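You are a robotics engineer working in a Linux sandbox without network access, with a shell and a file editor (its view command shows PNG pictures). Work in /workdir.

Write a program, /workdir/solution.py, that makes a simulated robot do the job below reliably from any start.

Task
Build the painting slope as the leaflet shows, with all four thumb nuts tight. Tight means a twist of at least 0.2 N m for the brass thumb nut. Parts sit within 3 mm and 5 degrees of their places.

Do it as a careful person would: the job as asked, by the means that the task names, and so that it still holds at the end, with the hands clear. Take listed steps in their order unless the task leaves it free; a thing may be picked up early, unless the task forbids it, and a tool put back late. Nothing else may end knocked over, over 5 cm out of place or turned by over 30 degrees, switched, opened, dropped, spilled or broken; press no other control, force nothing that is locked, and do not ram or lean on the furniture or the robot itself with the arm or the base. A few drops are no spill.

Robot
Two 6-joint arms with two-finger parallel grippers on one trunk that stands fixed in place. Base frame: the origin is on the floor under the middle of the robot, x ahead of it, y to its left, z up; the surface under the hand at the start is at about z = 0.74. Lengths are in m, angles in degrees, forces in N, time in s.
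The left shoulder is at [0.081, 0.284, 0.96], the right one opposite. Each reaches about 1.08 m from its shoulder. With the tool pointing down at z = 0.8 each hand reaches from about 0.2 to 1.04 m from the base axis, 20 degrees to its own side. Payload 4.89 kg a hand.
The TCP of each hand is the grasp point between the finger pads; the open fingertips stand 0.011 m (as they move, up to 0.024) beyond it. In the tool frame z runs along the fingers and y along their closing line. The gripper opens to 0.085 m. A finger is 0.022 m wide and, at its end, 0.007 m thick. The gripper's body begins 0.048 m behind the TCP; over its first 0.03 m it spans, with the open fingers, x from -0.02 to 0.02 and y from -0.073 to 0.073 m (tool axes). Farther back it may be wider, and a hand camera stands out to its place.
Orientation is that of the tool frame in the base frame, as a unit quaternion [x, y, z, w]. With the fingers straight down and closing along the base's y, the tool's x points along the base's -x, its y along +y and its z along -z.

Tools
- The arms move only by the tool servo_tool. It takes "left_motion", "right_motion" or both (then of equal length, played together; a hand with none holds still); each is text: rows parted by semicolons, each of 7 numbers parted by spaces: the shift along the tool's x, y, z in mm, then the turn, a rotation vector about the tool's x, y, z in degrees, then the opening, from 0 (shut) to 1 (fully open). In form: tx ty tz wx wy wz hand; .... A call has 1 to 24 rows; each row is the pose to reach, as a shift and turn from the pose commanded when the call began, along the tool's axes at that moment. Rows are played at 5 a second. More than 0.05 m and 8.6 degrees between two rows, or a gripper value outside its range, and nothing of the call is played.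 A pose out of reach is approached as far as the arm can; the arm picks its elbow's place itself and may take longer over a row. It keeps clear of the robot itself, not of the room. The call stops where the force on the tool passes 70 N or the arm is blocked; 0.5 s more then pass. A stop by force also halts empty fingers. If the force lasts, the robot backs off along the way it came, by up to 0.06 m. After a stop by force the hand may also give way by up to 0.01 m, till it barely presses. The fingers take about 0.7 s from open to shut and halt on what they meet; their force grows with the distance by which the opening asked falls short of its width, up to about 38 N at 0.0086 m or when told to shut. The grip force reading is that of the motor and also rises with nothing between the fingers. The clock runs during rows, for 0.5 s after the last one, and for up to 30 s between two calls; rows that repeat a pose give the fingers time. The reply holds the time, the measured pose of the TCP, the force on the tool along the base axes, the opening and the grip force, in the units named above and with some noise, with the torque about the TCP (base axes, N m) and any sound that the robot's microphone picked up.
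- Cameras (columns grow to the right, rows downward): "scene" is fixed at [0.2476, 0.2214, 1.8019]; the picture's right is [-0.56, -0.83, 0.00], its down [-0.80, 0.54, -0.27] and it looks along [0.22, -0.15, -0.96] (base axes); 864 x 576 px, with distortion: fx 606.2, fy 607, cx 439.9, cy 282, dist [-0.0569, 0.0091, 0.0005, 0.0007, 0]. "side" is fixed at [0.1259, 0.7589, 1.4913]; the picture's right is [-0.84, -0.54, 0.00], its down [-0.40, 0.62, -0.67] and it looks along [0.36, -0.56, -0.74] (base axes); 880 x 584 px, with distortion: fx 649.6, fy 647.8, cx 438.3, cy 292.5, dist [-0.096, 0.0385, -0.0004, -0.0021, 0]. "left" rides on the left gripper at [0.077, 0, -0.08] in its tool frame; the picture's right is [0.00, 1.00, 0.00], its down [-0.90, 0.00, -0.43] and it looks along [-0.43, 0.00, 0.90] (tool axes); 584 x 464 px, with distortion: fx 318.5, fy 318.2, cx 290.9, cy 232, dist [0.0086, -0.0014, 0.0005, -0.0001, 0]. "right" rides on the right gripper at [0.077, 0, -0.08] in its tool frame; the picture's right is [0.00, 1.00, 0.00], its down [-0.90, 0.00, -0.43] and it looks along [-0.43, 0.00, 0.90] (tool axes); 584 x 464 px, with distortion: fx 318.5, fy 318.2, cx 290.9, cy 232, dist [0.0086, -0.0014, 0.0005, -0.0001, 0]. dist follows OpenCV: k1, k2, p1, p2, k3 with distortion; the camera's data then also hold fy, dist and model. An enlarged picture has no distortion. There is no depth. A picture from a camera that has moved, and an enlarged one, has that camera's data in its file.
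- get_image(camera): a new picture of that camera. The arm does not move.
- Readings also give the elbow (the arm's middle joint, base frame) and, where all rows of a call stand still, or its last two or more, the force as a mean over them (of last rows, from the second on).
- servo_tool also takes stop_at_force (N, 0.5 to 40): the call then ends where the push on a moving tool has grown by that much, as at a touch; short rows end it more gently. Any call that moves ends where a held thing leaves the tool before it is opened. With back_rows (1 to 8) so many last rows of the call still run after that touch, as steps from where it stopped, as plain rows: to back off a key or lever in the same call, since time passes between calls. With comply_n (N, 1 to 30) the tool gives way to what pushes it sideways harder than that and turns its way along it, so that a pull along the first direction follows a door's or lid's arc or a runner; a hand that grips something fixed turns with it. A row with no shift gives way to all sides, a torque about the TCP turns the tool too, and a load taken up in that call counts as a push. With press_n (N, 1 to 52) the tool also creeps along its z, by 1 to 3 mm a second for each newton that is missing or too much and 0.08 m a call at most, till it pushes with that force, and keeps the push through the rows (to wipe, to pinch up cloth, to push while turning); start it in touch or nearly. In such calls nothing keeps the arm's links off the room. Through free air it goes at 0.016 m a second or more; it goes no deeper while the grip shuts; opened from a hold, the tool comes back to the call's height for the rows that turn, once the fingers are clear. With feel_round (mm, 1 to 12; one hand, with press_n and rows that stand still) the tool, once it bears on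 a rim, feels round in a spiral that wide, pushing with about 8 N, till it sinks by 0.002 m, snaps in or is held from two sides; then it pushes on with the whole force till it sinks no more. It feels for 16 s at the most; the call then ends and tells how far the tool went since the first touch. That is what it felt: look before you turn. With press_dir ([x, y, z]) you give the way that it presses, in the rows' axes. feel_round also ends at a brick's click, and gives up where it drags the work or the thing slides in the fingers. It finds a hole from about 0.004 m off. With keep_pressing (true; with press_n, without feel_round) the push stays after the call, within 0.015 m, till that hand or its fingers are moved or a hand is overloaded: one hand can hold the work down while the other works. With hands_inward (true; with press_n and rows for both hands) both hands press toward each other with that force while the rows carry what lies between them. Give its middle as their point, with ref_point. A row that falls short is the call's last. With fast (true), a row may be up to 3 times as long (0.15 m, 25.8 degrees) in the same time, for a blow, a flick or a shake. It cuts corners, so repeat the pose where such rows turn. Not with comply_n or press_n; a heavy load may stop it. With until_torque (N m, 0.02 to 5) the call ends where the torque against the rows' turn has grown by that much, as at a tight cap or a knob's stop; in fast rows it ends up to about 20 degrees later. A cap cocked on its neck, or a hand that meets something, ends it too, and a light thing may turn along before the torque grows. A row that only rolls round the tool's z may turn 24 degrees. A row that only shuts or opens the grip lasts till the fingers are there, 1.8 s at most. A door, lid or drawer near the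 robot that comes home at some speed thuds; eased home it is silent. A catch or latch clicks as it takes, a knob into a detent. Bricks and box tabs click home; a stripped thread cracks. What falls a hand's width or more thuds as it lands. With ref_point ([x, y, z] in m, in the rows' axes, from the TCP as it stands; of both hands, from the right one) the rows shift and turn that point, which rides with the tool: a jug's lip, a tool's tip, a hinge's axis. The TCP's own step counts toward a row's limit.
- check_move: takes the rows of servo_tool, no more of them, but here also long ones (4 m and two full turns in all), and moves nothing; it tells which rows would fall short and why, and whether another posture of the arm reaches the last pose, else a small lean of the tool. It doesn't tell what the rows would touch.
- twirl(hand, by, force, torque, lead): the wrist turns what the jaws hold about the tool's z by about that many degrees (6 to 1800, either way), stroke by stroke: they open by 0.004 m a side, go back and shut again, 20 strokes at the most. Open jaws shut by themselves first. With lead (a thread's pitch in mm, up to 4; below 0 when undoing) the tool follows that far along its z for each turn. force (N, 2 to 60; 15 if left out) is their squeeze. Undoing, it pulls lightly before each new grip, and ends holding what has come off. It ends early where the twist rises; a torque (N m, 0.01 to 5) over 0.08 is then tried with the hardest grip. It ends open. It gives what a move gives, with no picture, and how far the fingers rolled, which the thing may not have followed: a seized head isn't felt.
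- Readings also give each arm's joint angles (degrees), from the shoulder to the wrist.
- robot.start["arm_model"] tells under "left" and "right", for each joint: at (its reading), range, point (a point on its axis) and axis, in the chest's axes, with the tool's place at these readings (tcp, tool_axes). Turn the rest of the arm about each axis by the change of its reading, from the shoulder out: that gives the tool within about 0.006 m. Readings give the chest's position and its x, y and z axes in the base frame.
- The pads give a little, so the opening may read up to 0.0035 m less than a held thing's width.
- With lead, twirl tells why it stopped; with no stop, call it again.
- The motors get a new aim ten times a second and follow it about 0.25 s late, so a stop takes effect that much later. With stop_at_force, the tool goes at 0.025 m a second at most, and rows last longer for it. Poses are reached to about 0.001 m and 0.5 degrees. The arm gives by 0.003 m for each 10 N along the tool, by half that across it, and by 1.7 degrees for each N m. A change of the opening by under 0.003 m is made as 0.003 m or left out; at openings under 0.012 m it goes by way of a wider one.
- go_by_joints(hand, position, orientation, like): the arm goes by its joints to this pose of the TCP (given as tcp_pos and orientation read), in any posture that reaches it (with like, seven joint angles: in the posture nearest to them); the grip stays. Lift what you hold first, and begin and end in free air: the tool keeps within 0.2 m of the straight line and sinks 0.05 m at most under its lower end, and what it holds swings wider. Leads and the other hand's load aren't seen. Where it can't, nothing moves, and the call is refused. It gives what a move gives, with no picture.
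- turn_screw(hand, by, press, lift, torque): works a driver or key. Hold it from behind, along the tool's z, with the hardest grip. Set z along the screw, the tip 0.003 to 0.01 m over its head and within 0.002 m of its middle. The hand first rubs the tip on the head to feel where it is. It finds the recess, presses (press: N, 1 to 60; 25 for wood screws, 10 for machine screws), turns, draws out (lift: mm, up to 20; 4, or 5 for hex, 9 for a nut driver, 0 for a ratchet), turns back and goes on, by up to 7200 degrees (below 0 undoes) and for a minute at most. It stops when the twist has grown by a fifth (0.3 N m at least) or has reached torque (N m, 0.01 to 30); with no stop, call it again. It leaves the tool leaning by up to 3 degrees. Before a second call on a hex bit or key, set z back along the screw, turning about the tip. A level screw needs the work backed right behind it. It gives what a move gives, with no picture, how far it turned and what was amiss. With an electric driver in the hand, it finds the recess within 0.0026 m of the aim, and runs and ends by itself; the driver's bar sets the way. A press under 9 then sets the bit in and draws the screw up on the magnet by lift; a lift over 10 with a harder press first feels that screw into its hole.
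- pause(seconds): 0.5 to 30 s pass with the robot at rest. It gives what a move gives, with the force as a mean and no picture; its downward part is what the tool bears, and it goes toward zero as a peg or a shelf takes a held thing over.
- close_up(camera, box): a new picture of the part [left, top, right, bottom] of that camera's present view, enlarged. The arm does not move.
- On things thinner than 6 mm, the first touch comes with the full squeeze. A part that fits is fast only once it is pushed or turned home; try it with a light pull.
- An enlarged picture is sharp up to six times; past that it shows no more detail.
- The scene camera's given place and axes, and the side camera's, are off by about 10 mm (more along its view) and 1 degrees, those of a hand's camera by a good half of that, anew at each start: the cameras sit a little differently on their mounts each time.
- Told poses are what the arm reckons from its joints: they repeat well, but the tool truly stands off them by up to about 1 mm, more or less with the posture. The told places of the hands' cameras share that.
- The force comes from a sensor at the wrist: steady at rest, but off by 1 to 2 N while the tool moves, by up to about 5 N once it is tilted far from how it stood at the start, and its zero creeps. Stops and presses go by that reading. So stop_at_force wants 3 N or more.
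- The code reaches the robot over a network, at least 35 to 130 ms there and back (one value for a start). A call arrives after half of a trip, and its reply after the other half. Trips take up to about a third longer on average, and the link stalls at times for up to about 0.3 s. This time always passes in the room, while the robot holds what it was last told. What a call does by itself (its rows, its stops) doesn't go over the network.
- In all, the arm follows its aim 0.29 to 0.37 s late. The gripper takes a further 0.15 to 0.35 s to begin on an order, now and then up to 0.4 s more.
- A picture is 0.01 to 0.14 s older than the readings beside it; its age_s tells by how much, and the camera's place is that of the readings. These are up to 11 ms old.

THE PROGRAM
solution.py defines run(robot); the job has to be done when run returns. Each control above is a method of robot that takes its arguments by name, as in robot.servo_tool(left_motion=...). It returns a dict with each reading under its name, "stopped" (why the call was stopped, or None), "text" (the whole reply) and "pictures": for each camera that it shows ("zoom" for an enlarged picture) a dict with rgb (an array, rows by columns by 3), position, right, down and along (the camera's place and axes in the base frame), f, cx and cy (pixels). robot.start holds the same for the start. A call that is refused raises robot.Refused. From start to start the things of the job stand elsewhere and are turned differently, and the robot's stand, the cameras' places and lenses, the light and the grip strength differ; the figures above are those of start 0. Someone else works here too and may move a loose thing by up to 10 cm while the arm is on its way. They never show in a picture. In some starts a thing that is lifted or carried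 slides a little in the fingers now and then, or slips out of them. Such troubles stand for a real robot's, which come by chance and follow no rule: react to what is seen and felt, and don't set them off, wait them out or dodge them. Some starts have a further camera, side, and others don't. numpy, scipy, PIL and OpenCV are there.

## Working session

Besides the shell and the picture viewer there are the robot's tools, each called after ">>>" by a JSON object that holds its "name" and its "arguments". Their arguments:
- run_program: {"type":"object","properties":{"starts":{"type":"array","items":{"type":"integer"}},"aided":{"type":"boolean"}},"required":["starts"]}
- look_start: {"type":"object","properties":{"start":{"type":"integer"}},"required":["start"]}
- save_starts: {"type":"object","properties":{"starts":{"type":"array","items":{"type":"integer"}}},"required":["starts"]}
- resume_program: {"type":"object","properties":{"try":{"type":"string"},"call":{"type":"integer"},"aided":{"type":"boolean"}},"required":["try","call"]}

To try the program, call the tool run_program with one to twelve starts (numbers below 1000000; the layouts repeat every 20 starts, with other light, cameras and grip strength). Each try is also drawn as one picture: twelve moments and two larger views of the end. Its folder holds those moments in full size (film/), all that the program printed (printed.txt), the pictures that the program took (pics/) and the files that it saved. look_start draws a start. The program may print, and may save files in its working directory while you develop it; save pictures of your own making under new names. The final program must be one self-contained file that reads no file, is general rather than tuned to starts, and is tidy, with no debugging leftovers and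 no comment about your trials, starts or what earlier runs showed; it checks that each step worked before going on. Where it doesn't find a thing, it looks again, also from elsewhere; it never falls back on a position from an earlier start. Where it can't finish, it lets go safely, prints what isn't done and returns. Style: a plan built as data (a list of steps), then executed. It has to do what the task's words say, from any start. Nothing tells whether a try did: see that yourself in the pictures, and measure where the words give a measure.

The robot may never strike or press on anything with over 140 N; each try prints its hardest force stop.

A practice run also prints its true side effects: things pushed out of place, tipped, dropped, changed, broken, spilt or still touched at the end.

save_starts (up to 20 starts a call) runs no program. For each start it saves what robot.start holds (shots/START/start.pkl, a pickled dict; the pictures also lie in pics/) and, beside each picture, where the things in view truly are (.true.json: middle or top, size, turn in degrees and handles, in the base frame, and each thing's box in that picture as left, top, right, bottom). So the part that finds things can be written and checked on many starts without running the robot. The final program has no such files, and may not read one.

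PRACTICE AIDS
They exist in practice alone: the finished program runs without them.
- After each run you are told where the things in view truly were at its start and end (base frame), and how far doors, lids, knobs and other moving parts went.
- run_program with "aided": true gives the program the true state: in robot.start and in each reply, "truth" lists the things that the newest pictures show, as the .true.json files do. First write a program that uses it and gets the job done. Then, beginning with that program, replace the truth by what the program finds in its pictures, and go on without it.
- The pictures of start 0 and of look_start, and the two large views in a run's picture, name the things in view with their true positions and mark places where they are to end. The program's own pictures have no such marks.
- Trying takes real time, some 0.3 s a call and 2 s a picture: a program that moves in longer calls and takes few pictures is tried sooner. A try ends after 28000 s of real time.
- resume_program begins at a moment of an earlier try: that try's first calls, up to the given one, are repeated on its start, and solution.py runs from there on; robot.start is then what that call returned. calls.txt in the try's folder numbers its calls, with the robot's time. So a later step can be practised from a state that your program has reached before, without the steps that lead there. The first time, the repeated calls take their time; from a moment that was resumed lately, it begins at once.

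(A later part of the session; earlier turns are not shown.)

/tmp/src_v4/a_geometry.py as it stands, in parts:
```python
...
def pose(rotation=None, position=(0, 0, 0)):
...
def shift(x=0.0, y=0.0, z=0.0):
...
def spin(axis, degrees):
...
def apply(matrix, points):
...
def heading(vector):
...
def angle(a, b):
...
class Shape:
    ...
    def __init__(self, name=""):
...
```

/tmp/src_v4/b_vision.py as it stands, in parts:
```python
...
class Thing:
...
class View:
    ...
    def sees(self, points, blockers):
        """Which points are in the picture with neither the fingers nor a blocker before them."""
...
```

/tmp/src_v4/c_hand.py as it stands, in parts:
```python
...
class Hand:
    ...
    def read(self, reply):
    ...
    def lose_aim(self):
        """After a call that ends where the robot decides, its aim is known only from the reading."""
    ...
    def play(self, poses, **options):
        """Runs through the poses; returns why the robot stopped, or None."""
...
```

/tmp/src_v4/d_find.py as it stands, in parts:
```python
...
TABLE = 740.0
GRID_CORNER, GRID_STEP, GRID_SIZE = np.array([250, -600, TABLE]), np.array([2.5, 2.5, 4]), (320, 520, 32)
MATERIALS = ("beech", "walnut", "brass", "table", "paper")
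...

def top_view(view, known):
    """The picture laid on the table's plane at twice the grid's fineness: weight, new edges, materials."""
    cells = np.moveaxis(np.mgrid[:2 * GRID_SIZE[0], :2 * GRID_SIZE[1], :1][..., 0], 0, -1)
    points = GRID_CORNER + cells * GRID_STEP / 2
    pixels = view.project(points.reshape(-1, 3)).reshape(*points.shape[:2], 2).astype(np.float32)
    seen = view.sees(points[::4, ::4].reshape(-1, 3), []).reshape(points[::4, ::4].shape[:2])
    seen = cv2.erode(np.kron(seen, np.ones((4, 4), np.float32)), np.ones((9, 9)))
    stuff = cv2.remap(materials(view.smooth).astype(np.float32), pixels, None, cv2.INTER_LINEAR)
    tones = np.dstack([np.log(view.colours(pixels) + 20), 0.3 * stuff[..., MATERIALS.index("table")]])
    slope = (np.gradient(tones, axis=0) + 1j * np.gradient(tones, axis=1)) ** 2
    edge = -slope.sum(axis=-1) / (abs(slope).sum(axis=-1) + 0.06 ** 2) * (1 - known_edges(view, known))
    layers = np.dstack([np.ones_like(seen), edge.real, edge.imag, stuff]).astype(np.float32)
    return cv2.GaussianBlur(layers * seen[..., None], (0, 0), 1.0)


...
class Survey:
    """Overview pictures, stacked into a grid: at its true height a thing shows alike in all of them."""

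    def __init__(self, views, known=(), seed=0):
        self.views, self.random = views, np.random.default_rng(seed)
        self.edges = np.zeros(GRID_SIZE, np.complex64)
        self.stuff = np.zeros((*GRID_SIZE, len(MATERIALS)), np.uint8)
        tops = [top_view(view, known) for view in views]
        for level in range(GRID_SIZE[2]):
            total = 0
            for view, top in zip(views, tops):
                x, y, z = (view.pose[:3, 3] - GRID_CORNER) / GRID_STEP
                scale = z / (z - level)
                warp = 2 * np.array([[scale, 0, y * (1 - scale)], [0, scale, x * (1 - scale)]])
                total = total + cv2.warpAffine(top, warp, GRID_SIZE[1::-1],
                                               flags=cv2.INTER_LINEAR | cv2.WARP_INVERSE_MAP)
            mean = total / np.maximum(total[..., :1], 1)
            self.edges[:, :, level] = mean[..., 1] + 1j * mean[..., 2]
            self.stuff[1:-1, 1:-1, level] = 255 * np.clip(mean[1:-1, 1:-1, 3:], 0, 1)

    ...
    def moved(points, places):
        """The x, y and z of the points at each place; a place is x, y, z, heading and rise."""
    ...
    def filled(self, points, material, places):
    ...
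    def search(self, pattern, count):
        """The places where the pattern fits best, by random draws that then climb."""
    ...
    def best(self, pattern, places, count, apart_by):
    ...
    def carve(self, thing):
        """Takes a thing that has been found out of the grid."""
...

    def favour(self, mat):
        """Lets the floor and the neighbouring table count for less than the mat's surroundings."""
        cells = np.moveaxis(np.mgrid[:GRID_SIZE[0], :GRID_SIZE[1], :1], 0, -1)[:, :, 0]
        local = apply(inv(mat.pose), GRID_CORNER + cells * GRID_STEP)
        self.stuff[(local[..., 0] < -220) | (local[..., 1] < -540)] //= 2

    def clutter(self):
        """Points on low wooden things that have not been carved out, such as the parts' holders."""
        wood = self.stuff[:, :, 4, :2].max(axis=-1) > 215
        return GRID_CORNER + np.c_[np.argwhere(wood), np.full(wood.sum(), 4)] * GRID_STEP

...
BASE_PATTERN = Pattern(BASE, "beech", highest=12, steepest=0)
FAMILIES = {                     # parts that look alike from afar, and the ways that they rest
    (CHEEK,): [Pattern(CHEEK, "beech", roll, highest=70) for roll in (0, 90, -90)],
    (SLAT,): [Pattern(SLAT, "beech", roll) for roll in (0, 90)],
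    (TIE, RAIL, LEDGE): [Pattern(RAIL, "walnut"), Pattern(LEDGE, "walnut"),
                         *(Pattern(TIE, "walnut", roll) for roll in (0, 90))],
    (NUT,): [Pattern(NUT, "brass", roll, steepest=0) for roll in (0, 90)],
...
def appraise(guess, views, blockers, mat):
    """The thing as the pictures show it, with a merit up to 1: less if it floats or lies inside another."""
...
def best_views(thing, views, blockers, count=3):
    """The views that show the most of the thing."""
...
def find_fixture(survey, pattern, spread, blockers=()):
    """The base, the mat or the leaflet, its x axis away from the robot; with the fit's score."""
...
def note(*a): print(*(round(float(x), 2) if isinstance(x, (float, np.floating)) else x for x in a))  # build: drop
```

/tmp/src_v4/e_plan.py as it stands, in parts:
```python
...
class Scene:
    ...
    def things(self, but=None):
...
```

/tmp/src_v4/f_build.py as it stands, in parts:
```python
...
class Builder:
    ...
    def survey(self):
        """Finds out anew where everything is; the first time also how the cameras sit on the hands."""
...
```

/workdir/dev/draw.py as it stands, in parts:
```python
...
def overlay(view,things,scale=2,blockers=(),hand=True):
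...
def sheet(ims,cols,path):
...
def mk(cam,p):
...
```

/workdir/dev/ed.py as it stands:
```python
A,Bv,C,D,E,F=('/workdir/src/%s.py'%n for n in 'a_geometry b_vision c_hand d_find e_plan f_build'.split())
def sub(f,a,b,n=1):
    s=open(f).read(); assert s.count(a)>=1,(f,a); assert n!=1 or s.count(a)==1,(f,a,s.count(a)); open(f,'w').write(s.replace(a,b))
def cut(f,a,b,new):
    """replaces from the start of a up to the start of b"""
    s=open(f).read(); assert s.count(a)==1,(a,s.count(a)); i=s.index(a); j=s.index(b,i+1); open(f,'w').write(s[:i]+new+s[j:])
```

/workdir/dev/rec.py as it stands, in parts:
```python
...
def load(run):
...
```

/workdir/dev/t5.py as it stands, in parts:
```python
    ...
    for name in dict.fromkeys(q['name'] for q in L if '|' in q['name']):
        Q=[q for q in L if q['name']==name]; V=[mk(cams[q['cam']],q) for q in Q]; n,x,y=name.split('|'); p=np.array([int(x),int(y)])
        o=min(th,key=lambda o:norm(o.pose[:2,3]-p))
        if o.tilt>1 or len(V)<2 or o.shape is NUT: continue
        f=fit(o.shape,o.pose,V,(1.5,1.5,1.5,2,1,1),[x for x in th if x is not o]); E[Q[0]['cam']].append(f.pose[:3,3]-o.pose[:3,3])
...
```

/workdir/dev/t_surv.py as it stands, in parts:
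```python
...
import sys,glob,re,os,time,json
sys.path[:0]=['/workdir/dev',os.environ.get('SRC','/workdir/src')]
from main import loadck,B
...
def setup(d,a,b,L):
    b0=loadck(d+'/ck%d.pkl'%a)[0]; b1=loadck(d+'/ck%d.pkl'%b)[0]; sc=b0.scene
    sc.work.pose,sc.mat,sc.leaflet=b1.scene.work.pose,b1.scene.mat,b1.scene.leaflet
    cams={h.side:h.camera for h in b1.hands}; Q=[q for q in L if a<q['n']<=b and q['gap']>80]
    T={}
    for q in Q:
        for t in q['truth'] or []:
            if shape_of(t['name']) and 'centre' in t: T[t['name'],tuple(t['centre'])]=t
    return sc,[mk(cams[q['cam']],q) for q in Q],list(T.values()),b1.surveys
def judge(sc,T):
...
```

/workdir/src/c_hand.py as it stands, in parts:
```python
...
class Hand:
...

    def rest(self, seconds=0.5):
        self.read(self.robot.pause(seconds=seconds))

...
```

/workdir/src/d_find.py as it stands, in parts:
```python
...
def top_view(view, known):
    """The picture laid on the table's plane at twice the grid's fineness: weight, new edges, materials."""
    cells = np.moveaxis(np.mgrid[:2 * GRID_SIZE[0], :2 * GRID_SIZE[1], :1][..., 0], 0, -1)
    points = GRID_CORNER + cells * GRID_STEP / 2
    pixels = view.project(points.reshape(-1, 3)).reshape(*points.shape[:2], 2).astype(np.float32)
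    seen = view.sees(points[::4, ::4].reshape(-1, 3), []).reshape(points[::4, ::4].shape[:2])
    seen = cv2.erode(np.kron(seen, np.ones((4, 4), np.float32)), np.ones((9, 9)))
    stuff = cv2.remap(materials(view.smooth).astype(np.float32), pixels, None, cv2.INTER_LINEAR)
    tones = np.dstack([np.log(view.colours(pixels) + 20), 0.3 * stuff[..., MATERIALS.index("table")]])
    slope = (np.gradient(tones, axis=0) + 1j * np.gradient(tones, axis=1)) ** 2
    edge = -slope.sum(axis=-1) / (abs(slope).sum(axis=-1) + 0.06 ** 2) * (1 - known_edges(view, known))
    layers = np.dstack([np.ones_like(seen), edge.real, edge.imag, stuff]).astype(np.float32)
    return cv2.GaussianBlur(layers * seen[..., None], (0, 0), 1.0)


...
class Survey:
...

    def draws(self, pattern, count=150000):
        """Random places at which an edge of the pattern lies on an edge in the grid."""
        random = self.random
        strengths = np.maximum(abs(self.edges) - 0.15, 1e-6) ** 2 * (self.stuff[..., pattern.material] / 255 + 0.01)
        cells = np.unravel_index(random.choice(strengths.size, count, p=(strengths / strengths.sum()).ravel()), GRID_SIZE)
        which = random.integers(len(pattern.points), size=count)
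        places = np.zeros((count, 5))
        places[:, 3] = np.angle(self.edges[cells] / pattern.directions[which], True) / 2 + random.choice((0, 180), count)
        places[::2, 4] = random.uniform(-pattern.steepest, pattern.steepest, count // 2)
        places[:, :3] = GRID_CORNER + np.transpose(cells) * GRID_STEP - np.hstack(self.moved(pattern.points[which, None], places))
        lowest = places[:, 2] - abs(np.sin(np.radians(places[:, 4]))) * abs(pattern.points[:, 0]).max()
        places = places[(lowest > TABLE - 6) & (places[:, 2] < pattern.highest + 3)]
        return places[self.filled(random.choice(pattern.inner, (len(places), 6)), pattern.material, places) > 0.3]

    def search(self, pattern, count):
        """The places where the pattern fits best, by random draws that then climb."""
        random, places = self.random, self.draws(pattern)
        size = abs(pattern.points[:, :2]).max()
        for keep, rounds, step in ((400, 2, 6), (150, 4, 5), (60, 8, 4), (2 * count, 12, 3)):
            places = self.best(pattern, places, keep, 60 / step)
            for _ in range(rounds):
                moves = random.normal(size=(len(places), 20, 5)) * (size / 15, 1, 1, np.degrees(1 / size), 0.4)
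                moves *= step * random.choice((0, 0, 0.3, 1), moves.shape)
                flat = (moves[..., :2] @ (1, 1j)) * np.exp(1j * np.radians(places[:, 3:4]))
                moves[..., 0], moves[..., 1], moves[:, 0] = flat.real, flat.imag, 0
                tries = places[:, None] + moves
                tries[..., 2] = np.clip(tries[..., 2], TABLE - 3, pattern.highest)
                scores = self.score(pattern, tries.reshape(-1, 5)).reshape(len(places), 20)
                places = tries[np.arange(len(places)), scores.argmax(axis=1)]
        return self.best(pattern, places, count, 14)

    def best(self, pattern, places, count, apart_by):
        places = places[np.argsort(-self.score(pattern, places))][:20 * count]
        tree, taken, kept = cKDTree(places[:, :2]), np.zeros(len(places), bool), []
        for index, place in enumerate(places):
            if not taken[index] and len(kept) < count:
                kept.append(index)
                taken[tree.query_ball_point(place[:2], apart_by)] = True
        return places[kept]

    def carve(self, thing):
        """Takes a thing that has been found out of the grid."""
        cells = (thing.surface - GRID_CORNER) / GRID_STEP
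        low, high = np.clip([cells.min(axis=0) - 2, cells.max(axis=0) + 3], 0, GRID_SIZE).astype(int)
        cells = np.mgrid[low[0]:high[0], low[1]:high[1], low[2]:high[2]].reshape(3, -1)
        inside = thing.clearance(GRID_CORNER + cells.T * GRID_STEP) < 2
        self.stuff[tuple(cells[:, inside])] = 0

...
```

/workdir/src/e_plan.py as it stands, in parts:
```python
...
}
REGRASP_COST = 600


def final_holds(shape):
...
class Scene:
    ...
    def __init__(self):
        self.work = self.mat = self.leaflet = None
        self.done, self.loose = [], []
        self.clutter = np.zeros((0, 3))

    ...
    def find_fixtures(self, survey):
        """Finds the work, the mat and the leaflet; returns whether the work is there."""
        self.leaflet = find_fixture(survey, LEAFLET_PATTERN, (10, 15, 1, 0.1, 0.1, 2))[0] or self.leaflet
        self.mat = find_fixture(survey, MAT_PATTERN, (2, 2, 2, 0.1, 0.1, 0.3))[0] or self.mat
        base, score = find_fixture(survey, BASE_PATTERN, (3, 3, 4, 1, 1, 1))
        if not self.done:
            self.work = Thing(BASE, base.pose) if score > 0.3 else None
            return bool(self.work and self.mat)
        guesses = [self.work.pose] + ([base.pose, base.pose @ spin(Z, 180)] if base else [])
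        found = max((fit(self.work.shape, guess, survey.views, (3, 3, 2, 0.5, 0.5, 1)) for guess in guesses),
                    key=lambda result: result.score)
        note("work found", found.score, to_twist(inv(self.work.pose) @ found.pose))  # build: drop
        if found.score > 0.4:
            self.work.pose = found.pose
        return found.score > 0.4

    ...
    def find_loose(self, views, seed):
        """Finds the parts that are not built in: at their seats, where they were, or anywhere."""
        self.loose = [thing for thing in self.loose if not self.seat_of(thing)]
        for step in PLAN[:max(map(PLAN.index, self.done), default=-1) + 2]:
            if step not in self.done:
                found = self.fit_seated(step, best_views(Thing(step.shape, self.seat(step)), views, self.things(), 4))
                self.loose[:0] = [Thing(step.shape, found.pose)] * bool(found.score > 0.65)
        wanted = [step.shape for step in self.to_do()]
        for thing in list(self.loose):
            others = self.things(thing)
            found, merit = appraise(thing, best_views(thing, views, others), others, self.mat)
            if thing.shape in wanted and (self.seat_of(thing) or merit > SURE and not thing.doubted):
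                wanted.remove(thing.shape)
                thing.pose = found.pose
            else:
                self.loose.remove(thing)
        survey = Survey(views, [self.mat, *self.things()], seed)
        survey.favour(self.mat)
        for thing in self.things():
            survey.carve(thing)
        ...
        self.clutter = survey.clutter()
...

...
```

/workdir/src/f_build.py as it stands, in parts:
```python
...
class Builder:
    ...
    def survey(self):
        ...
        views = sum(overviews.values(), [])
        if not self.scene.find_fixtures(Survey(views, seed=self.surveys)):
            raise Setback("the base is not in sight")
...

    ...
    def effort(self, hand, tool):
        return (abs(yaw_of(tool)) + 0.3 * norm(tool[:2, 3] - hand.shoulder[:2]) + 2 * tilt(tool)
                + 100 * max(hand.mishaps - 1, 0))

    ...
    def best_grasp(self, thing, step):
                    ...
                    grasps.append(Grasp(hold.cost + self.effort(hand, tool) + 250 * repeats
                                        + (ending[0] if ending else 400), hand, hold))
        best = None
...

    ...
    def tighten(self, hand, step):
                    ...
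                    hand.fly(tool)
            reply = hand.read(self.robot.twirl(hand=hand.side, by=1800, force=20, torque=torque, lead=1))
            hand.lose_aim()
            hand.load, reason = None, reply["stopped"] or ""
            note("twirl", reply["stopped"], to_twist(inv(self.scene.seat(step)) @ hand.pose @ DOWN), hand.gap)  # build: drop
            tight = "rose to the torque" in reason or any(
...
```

View /workdir/pics/o.png

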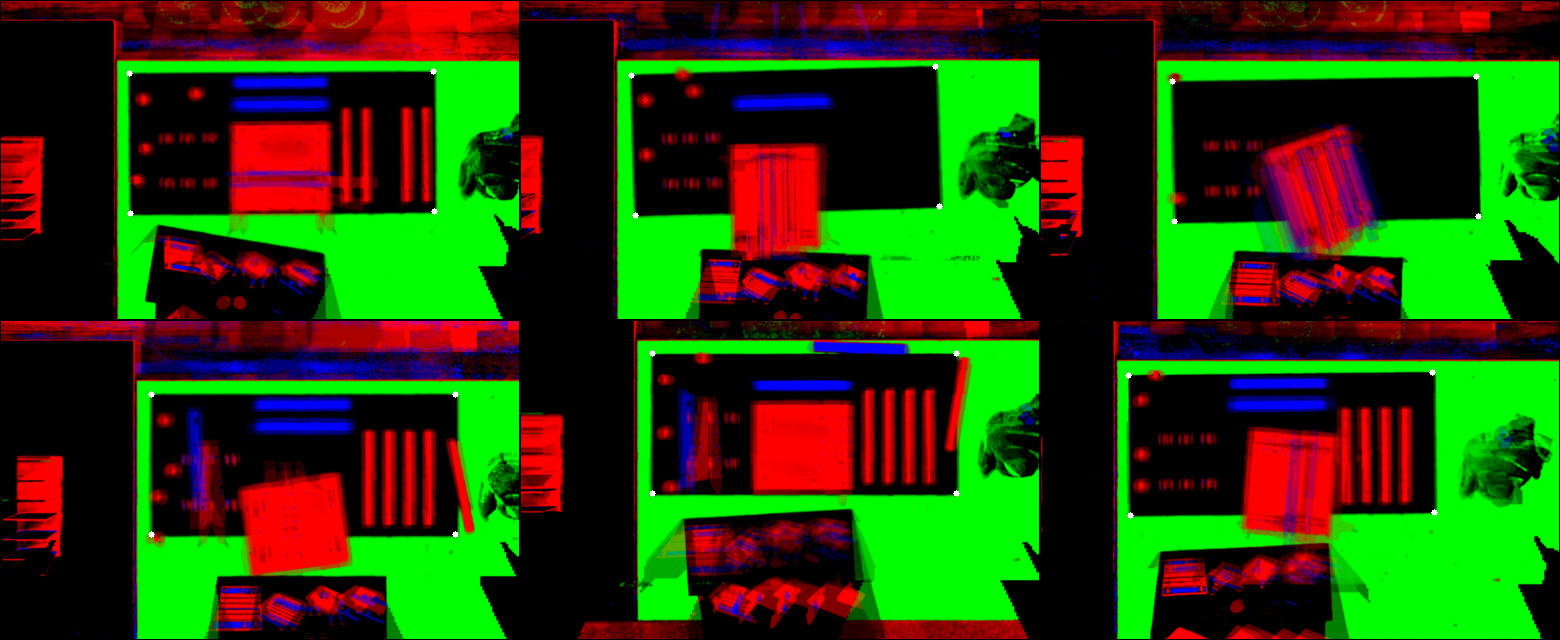

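```bash
cd /workdir; cat > /tmp/e1.py <<'E'
import sys; sys.path.insert(0,'/workdir/dev')
from ed import *
sub(D,'def top_view(view, known):','def top_view(view, known, table):')
sub(D,'''    seen = cv2.erode(np.kron(seen, np.ones((4, 4), np.float32)), np.ones((9, 9)))
''','''    seen = cv2.erode(np.kron(seen, np.ones((4, 4), np.float32)), np.ones((9, 9))) * table
''')
sub(D,'''    def __init__(self, views, known=(), seed=0):''','''    def __init__(self, views, seed, known=(), table=1):''')
sub(D,'top_view(view, known) for view','top_view(view, known, table) for view')
cut(D,'    def favour(self, mat):','    def clutter(self):','''    def table_top(self, mat):
        """A mask for top views that leaves out the table's edge and what lies beyond it."""
        bare = (self.stuff[:, :, 0, MATERIALS.index("table")] > 200).astype(np.uint8)
        _, labels, stats, _ = cv2.connectedComponentsWithStats(bare)
        cells = np.r_[np.argwhere(bare & (stats[labels, cv2.CC_STAT_AREA] > 500)),
                      ((apply(mat.pose, MAT.corners) - GRID_CORNER) / GRID_STEP)[:, :2]]
        hull = cv2.convexHull((2 * cells[:, ::-1]).astype(np.int32))
        return cv2.erode(cv2.fillConvexPoly(np.zeros(2 * np.array(bare.shape), np.uint8), hull, 1), np.ones((3, 3)))

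''')
sub(E,'self.work = self.mat = self.leaflet = None','self.work = self.mat = self.leaflet = self.table = None')
sub(E,'''        base, score = find_fixture(survey, BASE_PATTERN''','''        self.table = self.mat and survey.table_top(self.mat)
        base, score = find_fixture(survey, BASE_PATTERN''')
sub(E,'''        survey = Survey(views, [self.mat, *self.things()], seed)
        survey.favour(self.mat)
''','''        survey = Survey(views, seed, [self.mat, *self.things()], self.table)
''')
sub(F,'Survey(views, seed=self.surveys)','Survey(views, self.surveys)',2)
# wrist unwinding
sub(C,'''    def rest(self, seconds=0.5):''','''    def twirl(self, torque):
        """Screws on what is between the fingers, then unwinds the wrist; returns why the turning stopped."""
        reply = self.read(self.robot.twirl(hand=self.side, by=1800, force=20, torque=torque, lead=1))
        self.lose_aim()
        self.load, self.opening = None, self.gap / FULL_GAP
        wound = reply[self.side + "_joint angles"][-1]
        if abs(wound) > 90:
            self.play([self.aim @ spin(Z, part * wound) for part in np.linspace(0.1, 0.5, 5)])
        return reply["stopped"] or ""

    def rest(self, seconds=0.5):''')
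sub(F,'''            reply = hand.read(self.robot.twirl(hand=hand.side, by=1800, force=20, torque=torque, lead=1))
            hand.lose_aim()
            hand.load, reason = None, reply["stopped"] or ""
            note("twirl", reply["stopped"],''','''            reason = hand.twirl(torque)
            note("twirl", reason,''')
sub(F,'''                + 100 * max(hand.mishaps - 1, 0))''','''                + 100 * np.clip(hand.mishaps - 1, 0, 2))''')
sub(F,'(ending[0] if ending else 400), hand, hold))','(ending[0] if ending else DETOUR_COST), hand, hold))')
sub(E,'REGRASP_COST = 600\n','REGRASP_COST = 600\nDETOUR_COST = 900                # of a grasp after which the part has to be laid down or passed on\n')
E
python /tmp/e1.py; python - <<'E'
import re
s=open('/workdir/dev/t_surv.py').read()
s=s.replace("    return sc,[mk(cams[q['cam']],q) for q in Q],list(T.values()),b1.surveys","    V=[mk(cams[q['cam']],q) for q in Q]\n    if hasattr(Survey,'table_top'): sc.table=Survey(V[:8],0).table_top(sc.mat)\n    return sc,V,list(T.values()),b1.surveys")
open('/workdir/dev/t_surv.py','w').write(s)
E
python dev/t_surv.py 022 114 330 | grep -v "^    " | tail -30; cat /tmp/surv_v4.txt
```

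```text
  cand slat [859.03 -55.31 821.99] [858.63 -55.64 824.16] 30.6 0.47
  cand slat [655.91 106.68 779.17] [659.48 107.63 777.13] 60.88 0.08
  cand slat [656.18 131.49 778.81] [659.24 130.81 775.44] 61.98 0.35
  cand slat [ 822.34 -122.86  824.84] [ 824.37 -123.68  823.47] 62.2 0.39
  cand slat [834.35 -49.48 824.52] [833.81 -48.69 822.28] 119.8 0.52
  cand slat [686.16 190.57 821.53] [683.45 192.61 815.01] 101.84 0.46
  cand slat [651.58  93.52 774.04] [654.65  91.72 773.52] 1.44 0.09
  loose slat [634.62 263.29 753.47] 0.36 0.48
  loose slat [634.1  312.54 753.33] 0.16 0.51
  loose slat [633.53 410.4  753.14] 0.3 0.49
  loose slat [633.08 459.52 753.41] 0.55 0.53
  loose thick ledge [510.54  99.43 761.34] 0.42 90.48
  loose thin rail [457.58  99.   755.04] 0.26 90.53
  loose nut [ 498.53 -235.92  756.01] 2.56 -54.12
  loose nut [ 484.45 -106.64  755.72] 6.75 -175.42
  loose nut [ 693.42 -252.62  755.68] 1.28 -140.26
  loose nut [ 616.   -230.06  755.88] 0.85 -0.04
  loose slat [833.81 -48.69 822.28] 119.8 -106.08
  stays cheek 1 0.74 1451
  stays cheek 2 0.86 1340
  stays tie bar 0.74 516
022_start114 330 16 12s   MISS[slat [687.0, 161.0, 811.0] tilt 20] false[slat [834.0, -49.0, 822.0]]
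021_start103 245 16 9s  
021_start103 413 16 9s  
021_start104 170 16 8s  
021_start104 248 16 8s  
021_start104 399 16 10s  
021_start106 95 16 10s  
021_start106 294 16 10s  
```

```bash
cd /workdir; cat > /tmp/t1.py <<'E'
import sys; sys.path[:0]=['/workdir/dev']
from t_surv import *
from draw import *
d='/workdir/runs/022_start114'; L=load(d); sc,V,T,seed=setup(d,330,368,L)
true=Thing(SLAT,shift(687,161,811)@spin(Z,93)@spin(Y,-20))
others=sc.things()
bv=best_views(true,V,others); print([V.index(v) for v in bv])
d_find.DEBUG=1
t,m=appraise(true,bv,others,sc.mat); print(t.middle,m)
for s in(-30,-15,15,30): appraise(Thing(SLAT,t.pose@shift(s)),bv,others,sc.mat)
S=Survey(V,seed,[sc.mat,*sc.things()],sc.table)
for o in sc.things(): S.carve(o)
P=FAMILIES[(SLAT,)]
c=apply(t.pose,(0,0,-4.5)); rise=90-angle(t.pose[:3,0],Z)
for s in range(-40,50,10):
  q=c+t.pose[:3,0]*s; pl=np.array([[*q,heading(t.pose[:3,0]),rise]]); print(s,S.score(P[0],pl),S.filled(P[0].inner,0,pl))
for p in P:
    R=S.search(p,9); print(np.c_[R,S.score(p,R)])
sheet([overlay(v,[t],1,others,False) for v in V[8:]]+[overlay(V[k],[t],1,others,False) for k in(1,2,5,6)],4,'/workdir/pics/o.png')
E
python /tmp/t1.py
```

```text
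[14, 11, 8]
    slat 19.99 0.84 0.84 413 0 0.0 0.82
[688.07 162.38 810.29] 0.8184166620617143
    slat 20.27 0.66 0.33 383 0 0.06 0.51
    slat 19.62 0.62 0.16 404 0 0.02 0.51
    slat 20.07 0.69 0.14 358 0 0.0 0.57
    slat 19.67 0.68 0.17 339 0 0.0 0.57
-40 [0.13] [0.79]
-30 [0.14] [0.82]
-20 [0.14] [0.85]
-10 [0.16] [0.9]
0 [0.25] [0.93]
10 [0.18] [0.9]
20 [0.16] [0.86]
30 [0.15] [0.82]
40 [0.15] [0.81]
[[ 651.37   93.42  769.19   90.05    0.      0.18]
 [ 690.26  143.5   800.98  270.45   -0.07    0.18]
 [ 687.05  185.03  812.99  268.97   -0.12    0.18]
 [ 628.5   406.79  737.71    0.94   -0.29    0.17]
 [ 848.85 -136.56  824.71   81.64   -1.3     0.17]
 [ 836.33  -87.53  823.09  -88.27    0.01    0.17]
 [ 628.04  308.55  738.36    0.59    0.      0.17]
 [ 561.09   99.22  738.14  -89.91    0.      0.16]
 [ 668.93  131.5   737.    -89.88    0.      0.16]]
[[ 855.14  -86.05  814.42  259.08    0.      0.23]
 [ 858.85  -65.14  808.82  262.03    0.23    0.23]
 [ 842.27 -137.82  814.82   78.77    0.65    0.21]
 [ 837.03  -56.04  817.12   77.57    0.      0.2 ]
 [ 656.19  109.2   768.4   -89.56    0.11    0.19]
 [ 842.03   18.93  834.3   241.11   40.88    0.19]
 [ 845.49 -113.62  800.54  248.04   24.87    0.19]
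 [ 656.21   67.83  768.66   90.2    -0.02    0.18]
 [ 853.59   51.59  819.55   68.79  -12.41    0.18]]
```

View /workdir/pics/o.png

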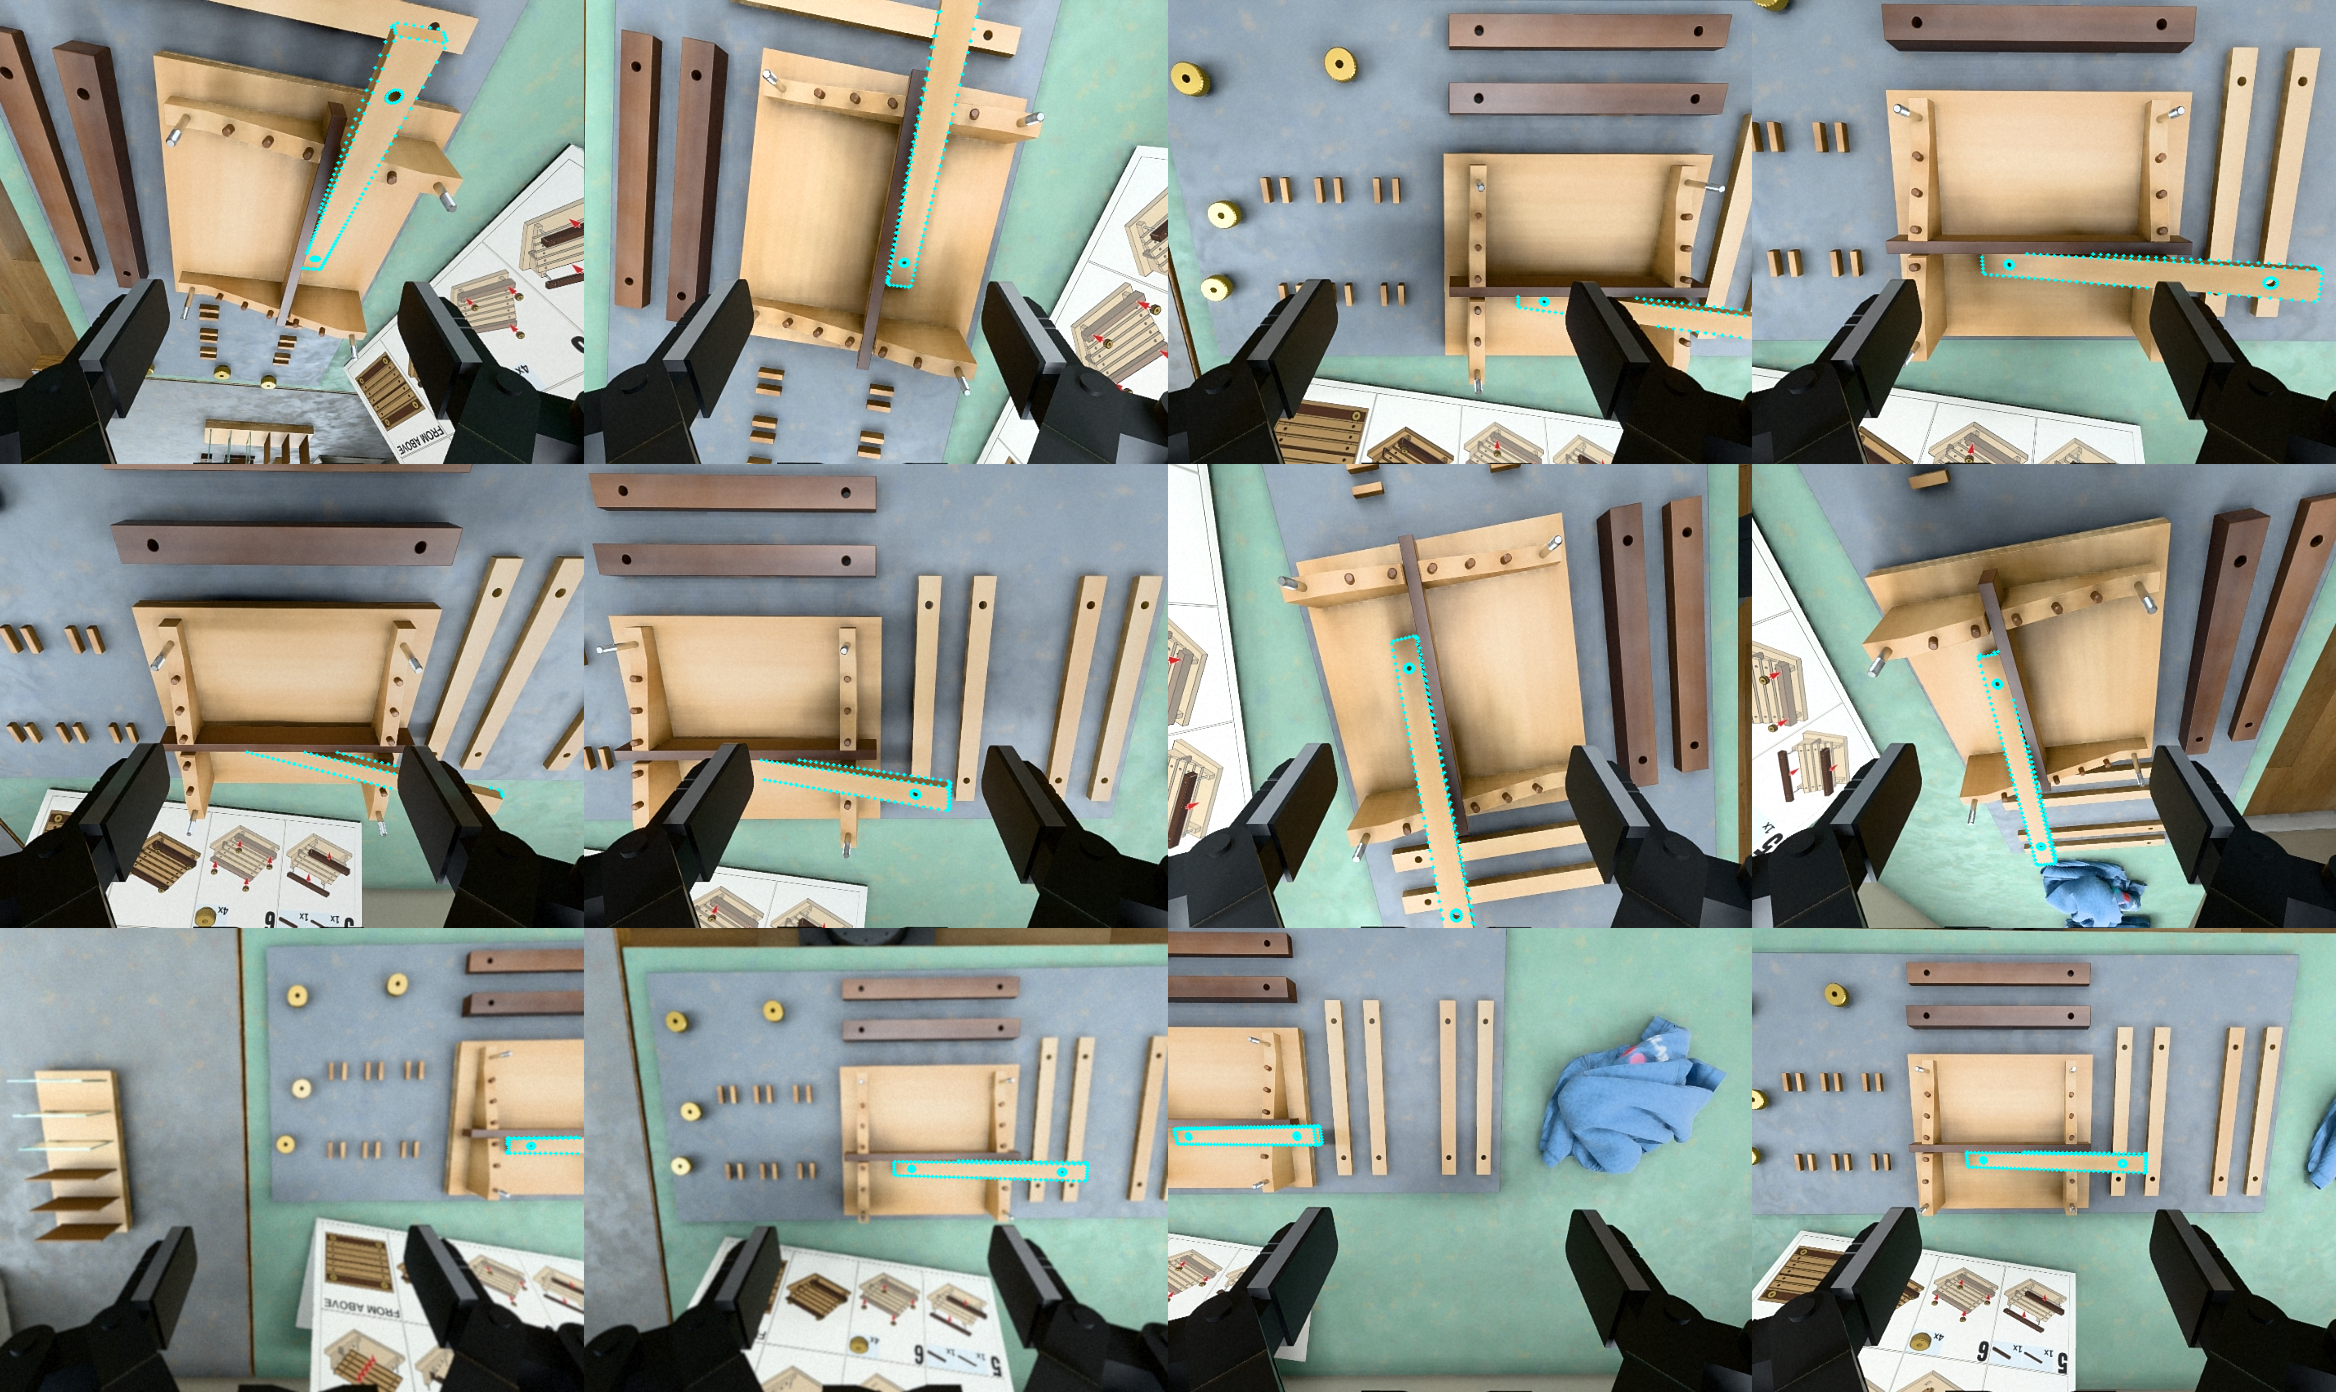

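```bash
cd /workdir; cat > /tmp/e2.py <<'E'
import sys; sys.path.insert(0,'/workdir/dev')
from ed import *
sub(D,'''    seen = view.sees(points[::4, ::4].reshape(-1, 3), []).reshape(points[::4, ::4].shape[:2])
''','''    leaflet = [thing for thing in known if thing.shape is LEAFLET]       # its drawings look like parts
    seen = view.sees(points[::4, ::4].reshape(-1, 3), leaflet).reshape(points[::4, ::4].shape[:2])
''')
cut(D,'    def draws(self, pattern, count=150000):','    def search(self','''    def rises(self, cells, headings):
        """For cells on edges that run at these headings: how steeply each edge seems to climb."""
        ways = np.exp(1j * np.radians(headings))
        runs = self.random.choice((-1, 1), len(ways)) * self.random.uniform(30, 100, len(ways))
        further = cells[:, :2] + np.c_[(runs * ways).real, (runs * ways).imag] / GRID_STEP[:2]
        x, y = np.clip(further.round().astype(int), 0, np.array(GRID_SIZE[:2]) - 1).T
        levels = (self.edges[x, y] * ways[:, None].conj() ** 2).real.argmax(axis=1)
        return np.degrees(np.arctan((levels - cells[:, 2]) * GRID_STEP[2] / runs))

    def draws(self, pattern, count=150000):
        """Random places at which an edge of the pattern lies on an edge in the grid; every other one is level."""
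        random, places = self.random, np.zeros((count, 5))
        chances = np.maximum(abs(self.edges) - 0.15, 1e-6) ** 2 * (self.stuff[..., pattern.material] / 255 + 0.01)
        cells = random.choice(chances.size, count, p=(chances / chances.sum()).ravel())
        which = random.integers(len(pattern.points), size=count)
        turns = np.angle(self.edges.ravel()[cells] / pattern.directions[which], deg=True) / 2
        cells = np.transpose(np.unravel_index(cells, GRID_SIZE))
        places[:, 3] = turns + random.choice((0, 180), count)
        places[::2, 4] = self.rises(cells[::2], places[::2, 3]).clip(-pattern.steepest, pattern.steepest)
        places[:, :3] = GRID_CORNER + cells * GRID_STEP - np.hstack(self.moved(pattern.points[which, None], places))
        lowest = places[:, 2] - abs(np.sin(np.radians(places[:, 4]))) * abs(pattern.points[:, 0]).max()
        places = places[(lowest > TABLE - 6) & (places[:, 2] < pattern.highest + 3)]
        return places[self.filled(random.choice(pattern.inner, (len(places), 6)), pattern.material, places) > 0.3]

''')
E
python /tmp/e2.py; cat > /tmp/t2.py <<'E'
import sys; sys.path[:0]=['/workdir/dev']
from t_surv import *
from draw import *
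d='/workdir/runs/022_start114'; L=load(d)
for a,b,c in((330,368,(687,161,811)),(693,730,(727,129,812))):
  sc,V,T,seed=setup(d,a,b,L)
  S=Survey(V,seed,[sc.mat,*sc.things()],sc.table)
  for o in sc.things(): S.carve(o)
  P=FAMILIES[(SLAT,)]
  for k in range(4):
    for p in P:
      t0=time.time(); R=S.search(p,9); dd=norm(R[:,:3]-c,axis=1); i=dd.argmin(); print(k,i,np.r_[R[i],S.score(p,R)[i]],'top',np.r_[R[0],S.score(p,R)[0]],'%.1fs'%(time.time()-t0))
E
python /tmp/t2.py
```

```text
0 0 [688.23 164.18 806.08  93.23  20.51   0.26] top [688.23 164.18 806.08  93.23  20.51   0.26] 0.4s
0 4 [691.34 139.29 801.35 268.78  -0.01   0.15] top [656.5  106.44 768.91 -90.18   0.22   0.2 ] 0.3s
1 1 [690.15 141.99 800.92 269.99  -0.2    0.18] top [651.64  93.47 769.7   90.12   0.     0.18] 0.4s
1 2 [677.97 169.9  816.95  89.49   0.     0.16] top [656.39 108.77 768.61 270.26   0.07   0.2 ] 0.3s
2 0 [685.74 162.43 816.18  90.37  11.74   0.19] top [685.74 162.43 816.18  90.37  11.74   0.19] 0.5s
2 4 [682.48 181.05 809.9   89.66  -0.23   0.16] top [655.84 129.49 768.46 270.03  -0.01   0.19] 0.3s
3 0 [690.79 142.23 800.77 -89.99  -0.13   0.18] top [690.79 142.23 800.77 -89.99  -0.13   0.18] 0.4s
3 3 [683.22 140.17 801.69  91.19   0.33   0.16] top [658.9  131.45 768.4  -90.39  -0.08   0.18] 0.3s
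0 4 [738.04 134.91 805.03 259.99   0.     0.15] top [624.61  90.91 737.    90.75  -0.06   0.19] 0.4s
0 0 [719.8  127.99 828.26  78.08  -0.     0.21] top [719.8  127.99 828.26  78.08  -0.     0.21] 0.3s
1 2 [734.66 134.81 814.01 264.26  -4.81   0.16] top [624.23  90.68 737.    90.36  -0.11   0.19] 0.4s
1 0 [720.75 126.05 825.18  78.71  -0.03   0.21] top [720.75 126.05 825.18  78.71  -0.03   0.21] 0.3s
2 5 [737.32 132.17 805.08 259.5   -0.09   0.15] top [621.78 108.87 737.26  89.7    0.     0.19] 0.4s
2 0 [722.11 128.37 820.63  78.62   0.     0.21] top [722.11 128.37 820.63  78.62   0.     0.21] 0.3s
3 2 [737.09 135.49 807.59 261.35  -1.17   0.16] top [623.6   86.57 738.05  91.04   0.     0.19] 0.4s
3 0 [729.27 133.5  803.02 263.69 -17.21   0.22] top [729.27 133.5  803.02 263.69 -17.21   0.22] 0.3s
```

```bash
cd /workdir; cat > /tmp/e3.py <<'E'
import sys; sys.path.insert(0,'/workdir/dev')
from ed import *
cut(D,'    def best(self, pattern','    def carve(self','''    def best(self, pattern, places, count, apart_by):
        """The best places, no two of which lie near each other and rise alike."""
        places = places[np.argsort(-self.score(pattern, places))][:20 * count]
        climbs = 2 * places[:, 4] * np.exp(1j * np.radians(places[:, 3]))
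        keys = np.c_[places[:, :2], climbs.real, climbs.imag]
        tree, taken, kept = cKDTree(keys), np.zeros(len(places), bool), []
        for index, key in enumerate(keys):
            if not taken[index] and len(kept) < count:
                kept.append(index)
                taken[tree.query_ball_point(key, apart_by)] = True
        return places[kept]

''')
sub(D,'((400, 2, 6), (150, 4, 5), (60, 8, 4), (2 * count, 12, 3))','((1200, 2, 6), (400, 4, 5), (150, 8, 4), (3 * count, 12, 3))')
E
python /tmp/e3.py; python /tmp/t2.py; cat /tmp/surv_v4.txt | grep -E "MISS|false|undone"; wc -l /tmp/surv_v4.txt
```

```text
0 0 [687.9  163.92 806.84 -87.26 -19.41   0.25] top [687.9  163.92 806.84 -87.26 -19.41   0.25] 0.7s
0 3 [680.53 152.63 817.56  90.89   0.34   0.16] top [656.09 106.47 768.45 270.19  -0.     0.2 ] 0.6s
1 0 [687.68 164.52 806.01  92.71  20.08   0.25] top [687.68 164.52 806.01  92.71  20.08   0.25] 0.7s
1 3 [680.31 168.99 817.21  91.09   0.04   0.16] top [655.92 106.61 768.34 -89.96  -0.01   0.2 ] 0.6s
2 0 [688.13 164.29 806.44  93.33  20.2    0.26] top [688.13 164.29 806.44  93.33  20.2    0.26] 0.7s
2 3 [682.9  163.94 798.1   92.91  15.94   0.17] top [656.2  106.65 769.44 -89.8   -0.06   0.2 ] 0.5s
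3 0 [687.89 163.83 806.34  93.43  20.44   0.26] top [687.89 163.83 806.34  93.43  20.44   0.26] 0.6s
3 5 [680.48 169.22 817.25  91.09  -0.02   0.16] top [656.02 131.4  768.33 269.92   0.31   0.19] 0.5s
0 3 [736.53 134.91 809.58 260.69  -1.73   0.16] top [624.43  88.87 737.    90.6   -0.01   0.19] 0.6s
0 8 [724.26 136.8  815.72  69.83 -27.27   0.16] top [729.43 134.47 802.94 264.14 -17.89   0.23] 0.6s
1 4 [738.05 136.52 806.32 260.44   0.     0.16] top [623.83  90.79 738.48  91.22   0.     0.19] 0.7s
1 0 [729.64 134.41 804.52 265.19 -17.89   0.22] top [729.64 134.41 804.52 265.19 -17.89   0.22] 0.6s
2 1 [735.63 135.59 813.63 264.81  -5.24   0.16] top [623.62  90.97 738.28  91.13   0.13   0.19] 0.5s
2 0 [727.57 131.8  805.72 262.35 -14.32   0.22] top [727.57 131.8  805.72 262.35 -14.32   0.22] 0.5s
3 8 [716.49 134.36 803.84  78.24  17.48   0.14] top [623.34  87.45 738.22  91.12   0.     0.19] 0.6s
3 0 [726.82 130.34 807.55 262.82 -13.93   0.22] top [726.82 130.34 807.55 262.82 -13.93   0.22] 0.6s
022_start100 313 16 13s   MISS[thin rail [322.0, 246.0, 751.0] tilt 26] false[thin rail [319.0, 246.0, 742.0]]
20 /tmp/surv_v4.txt
```

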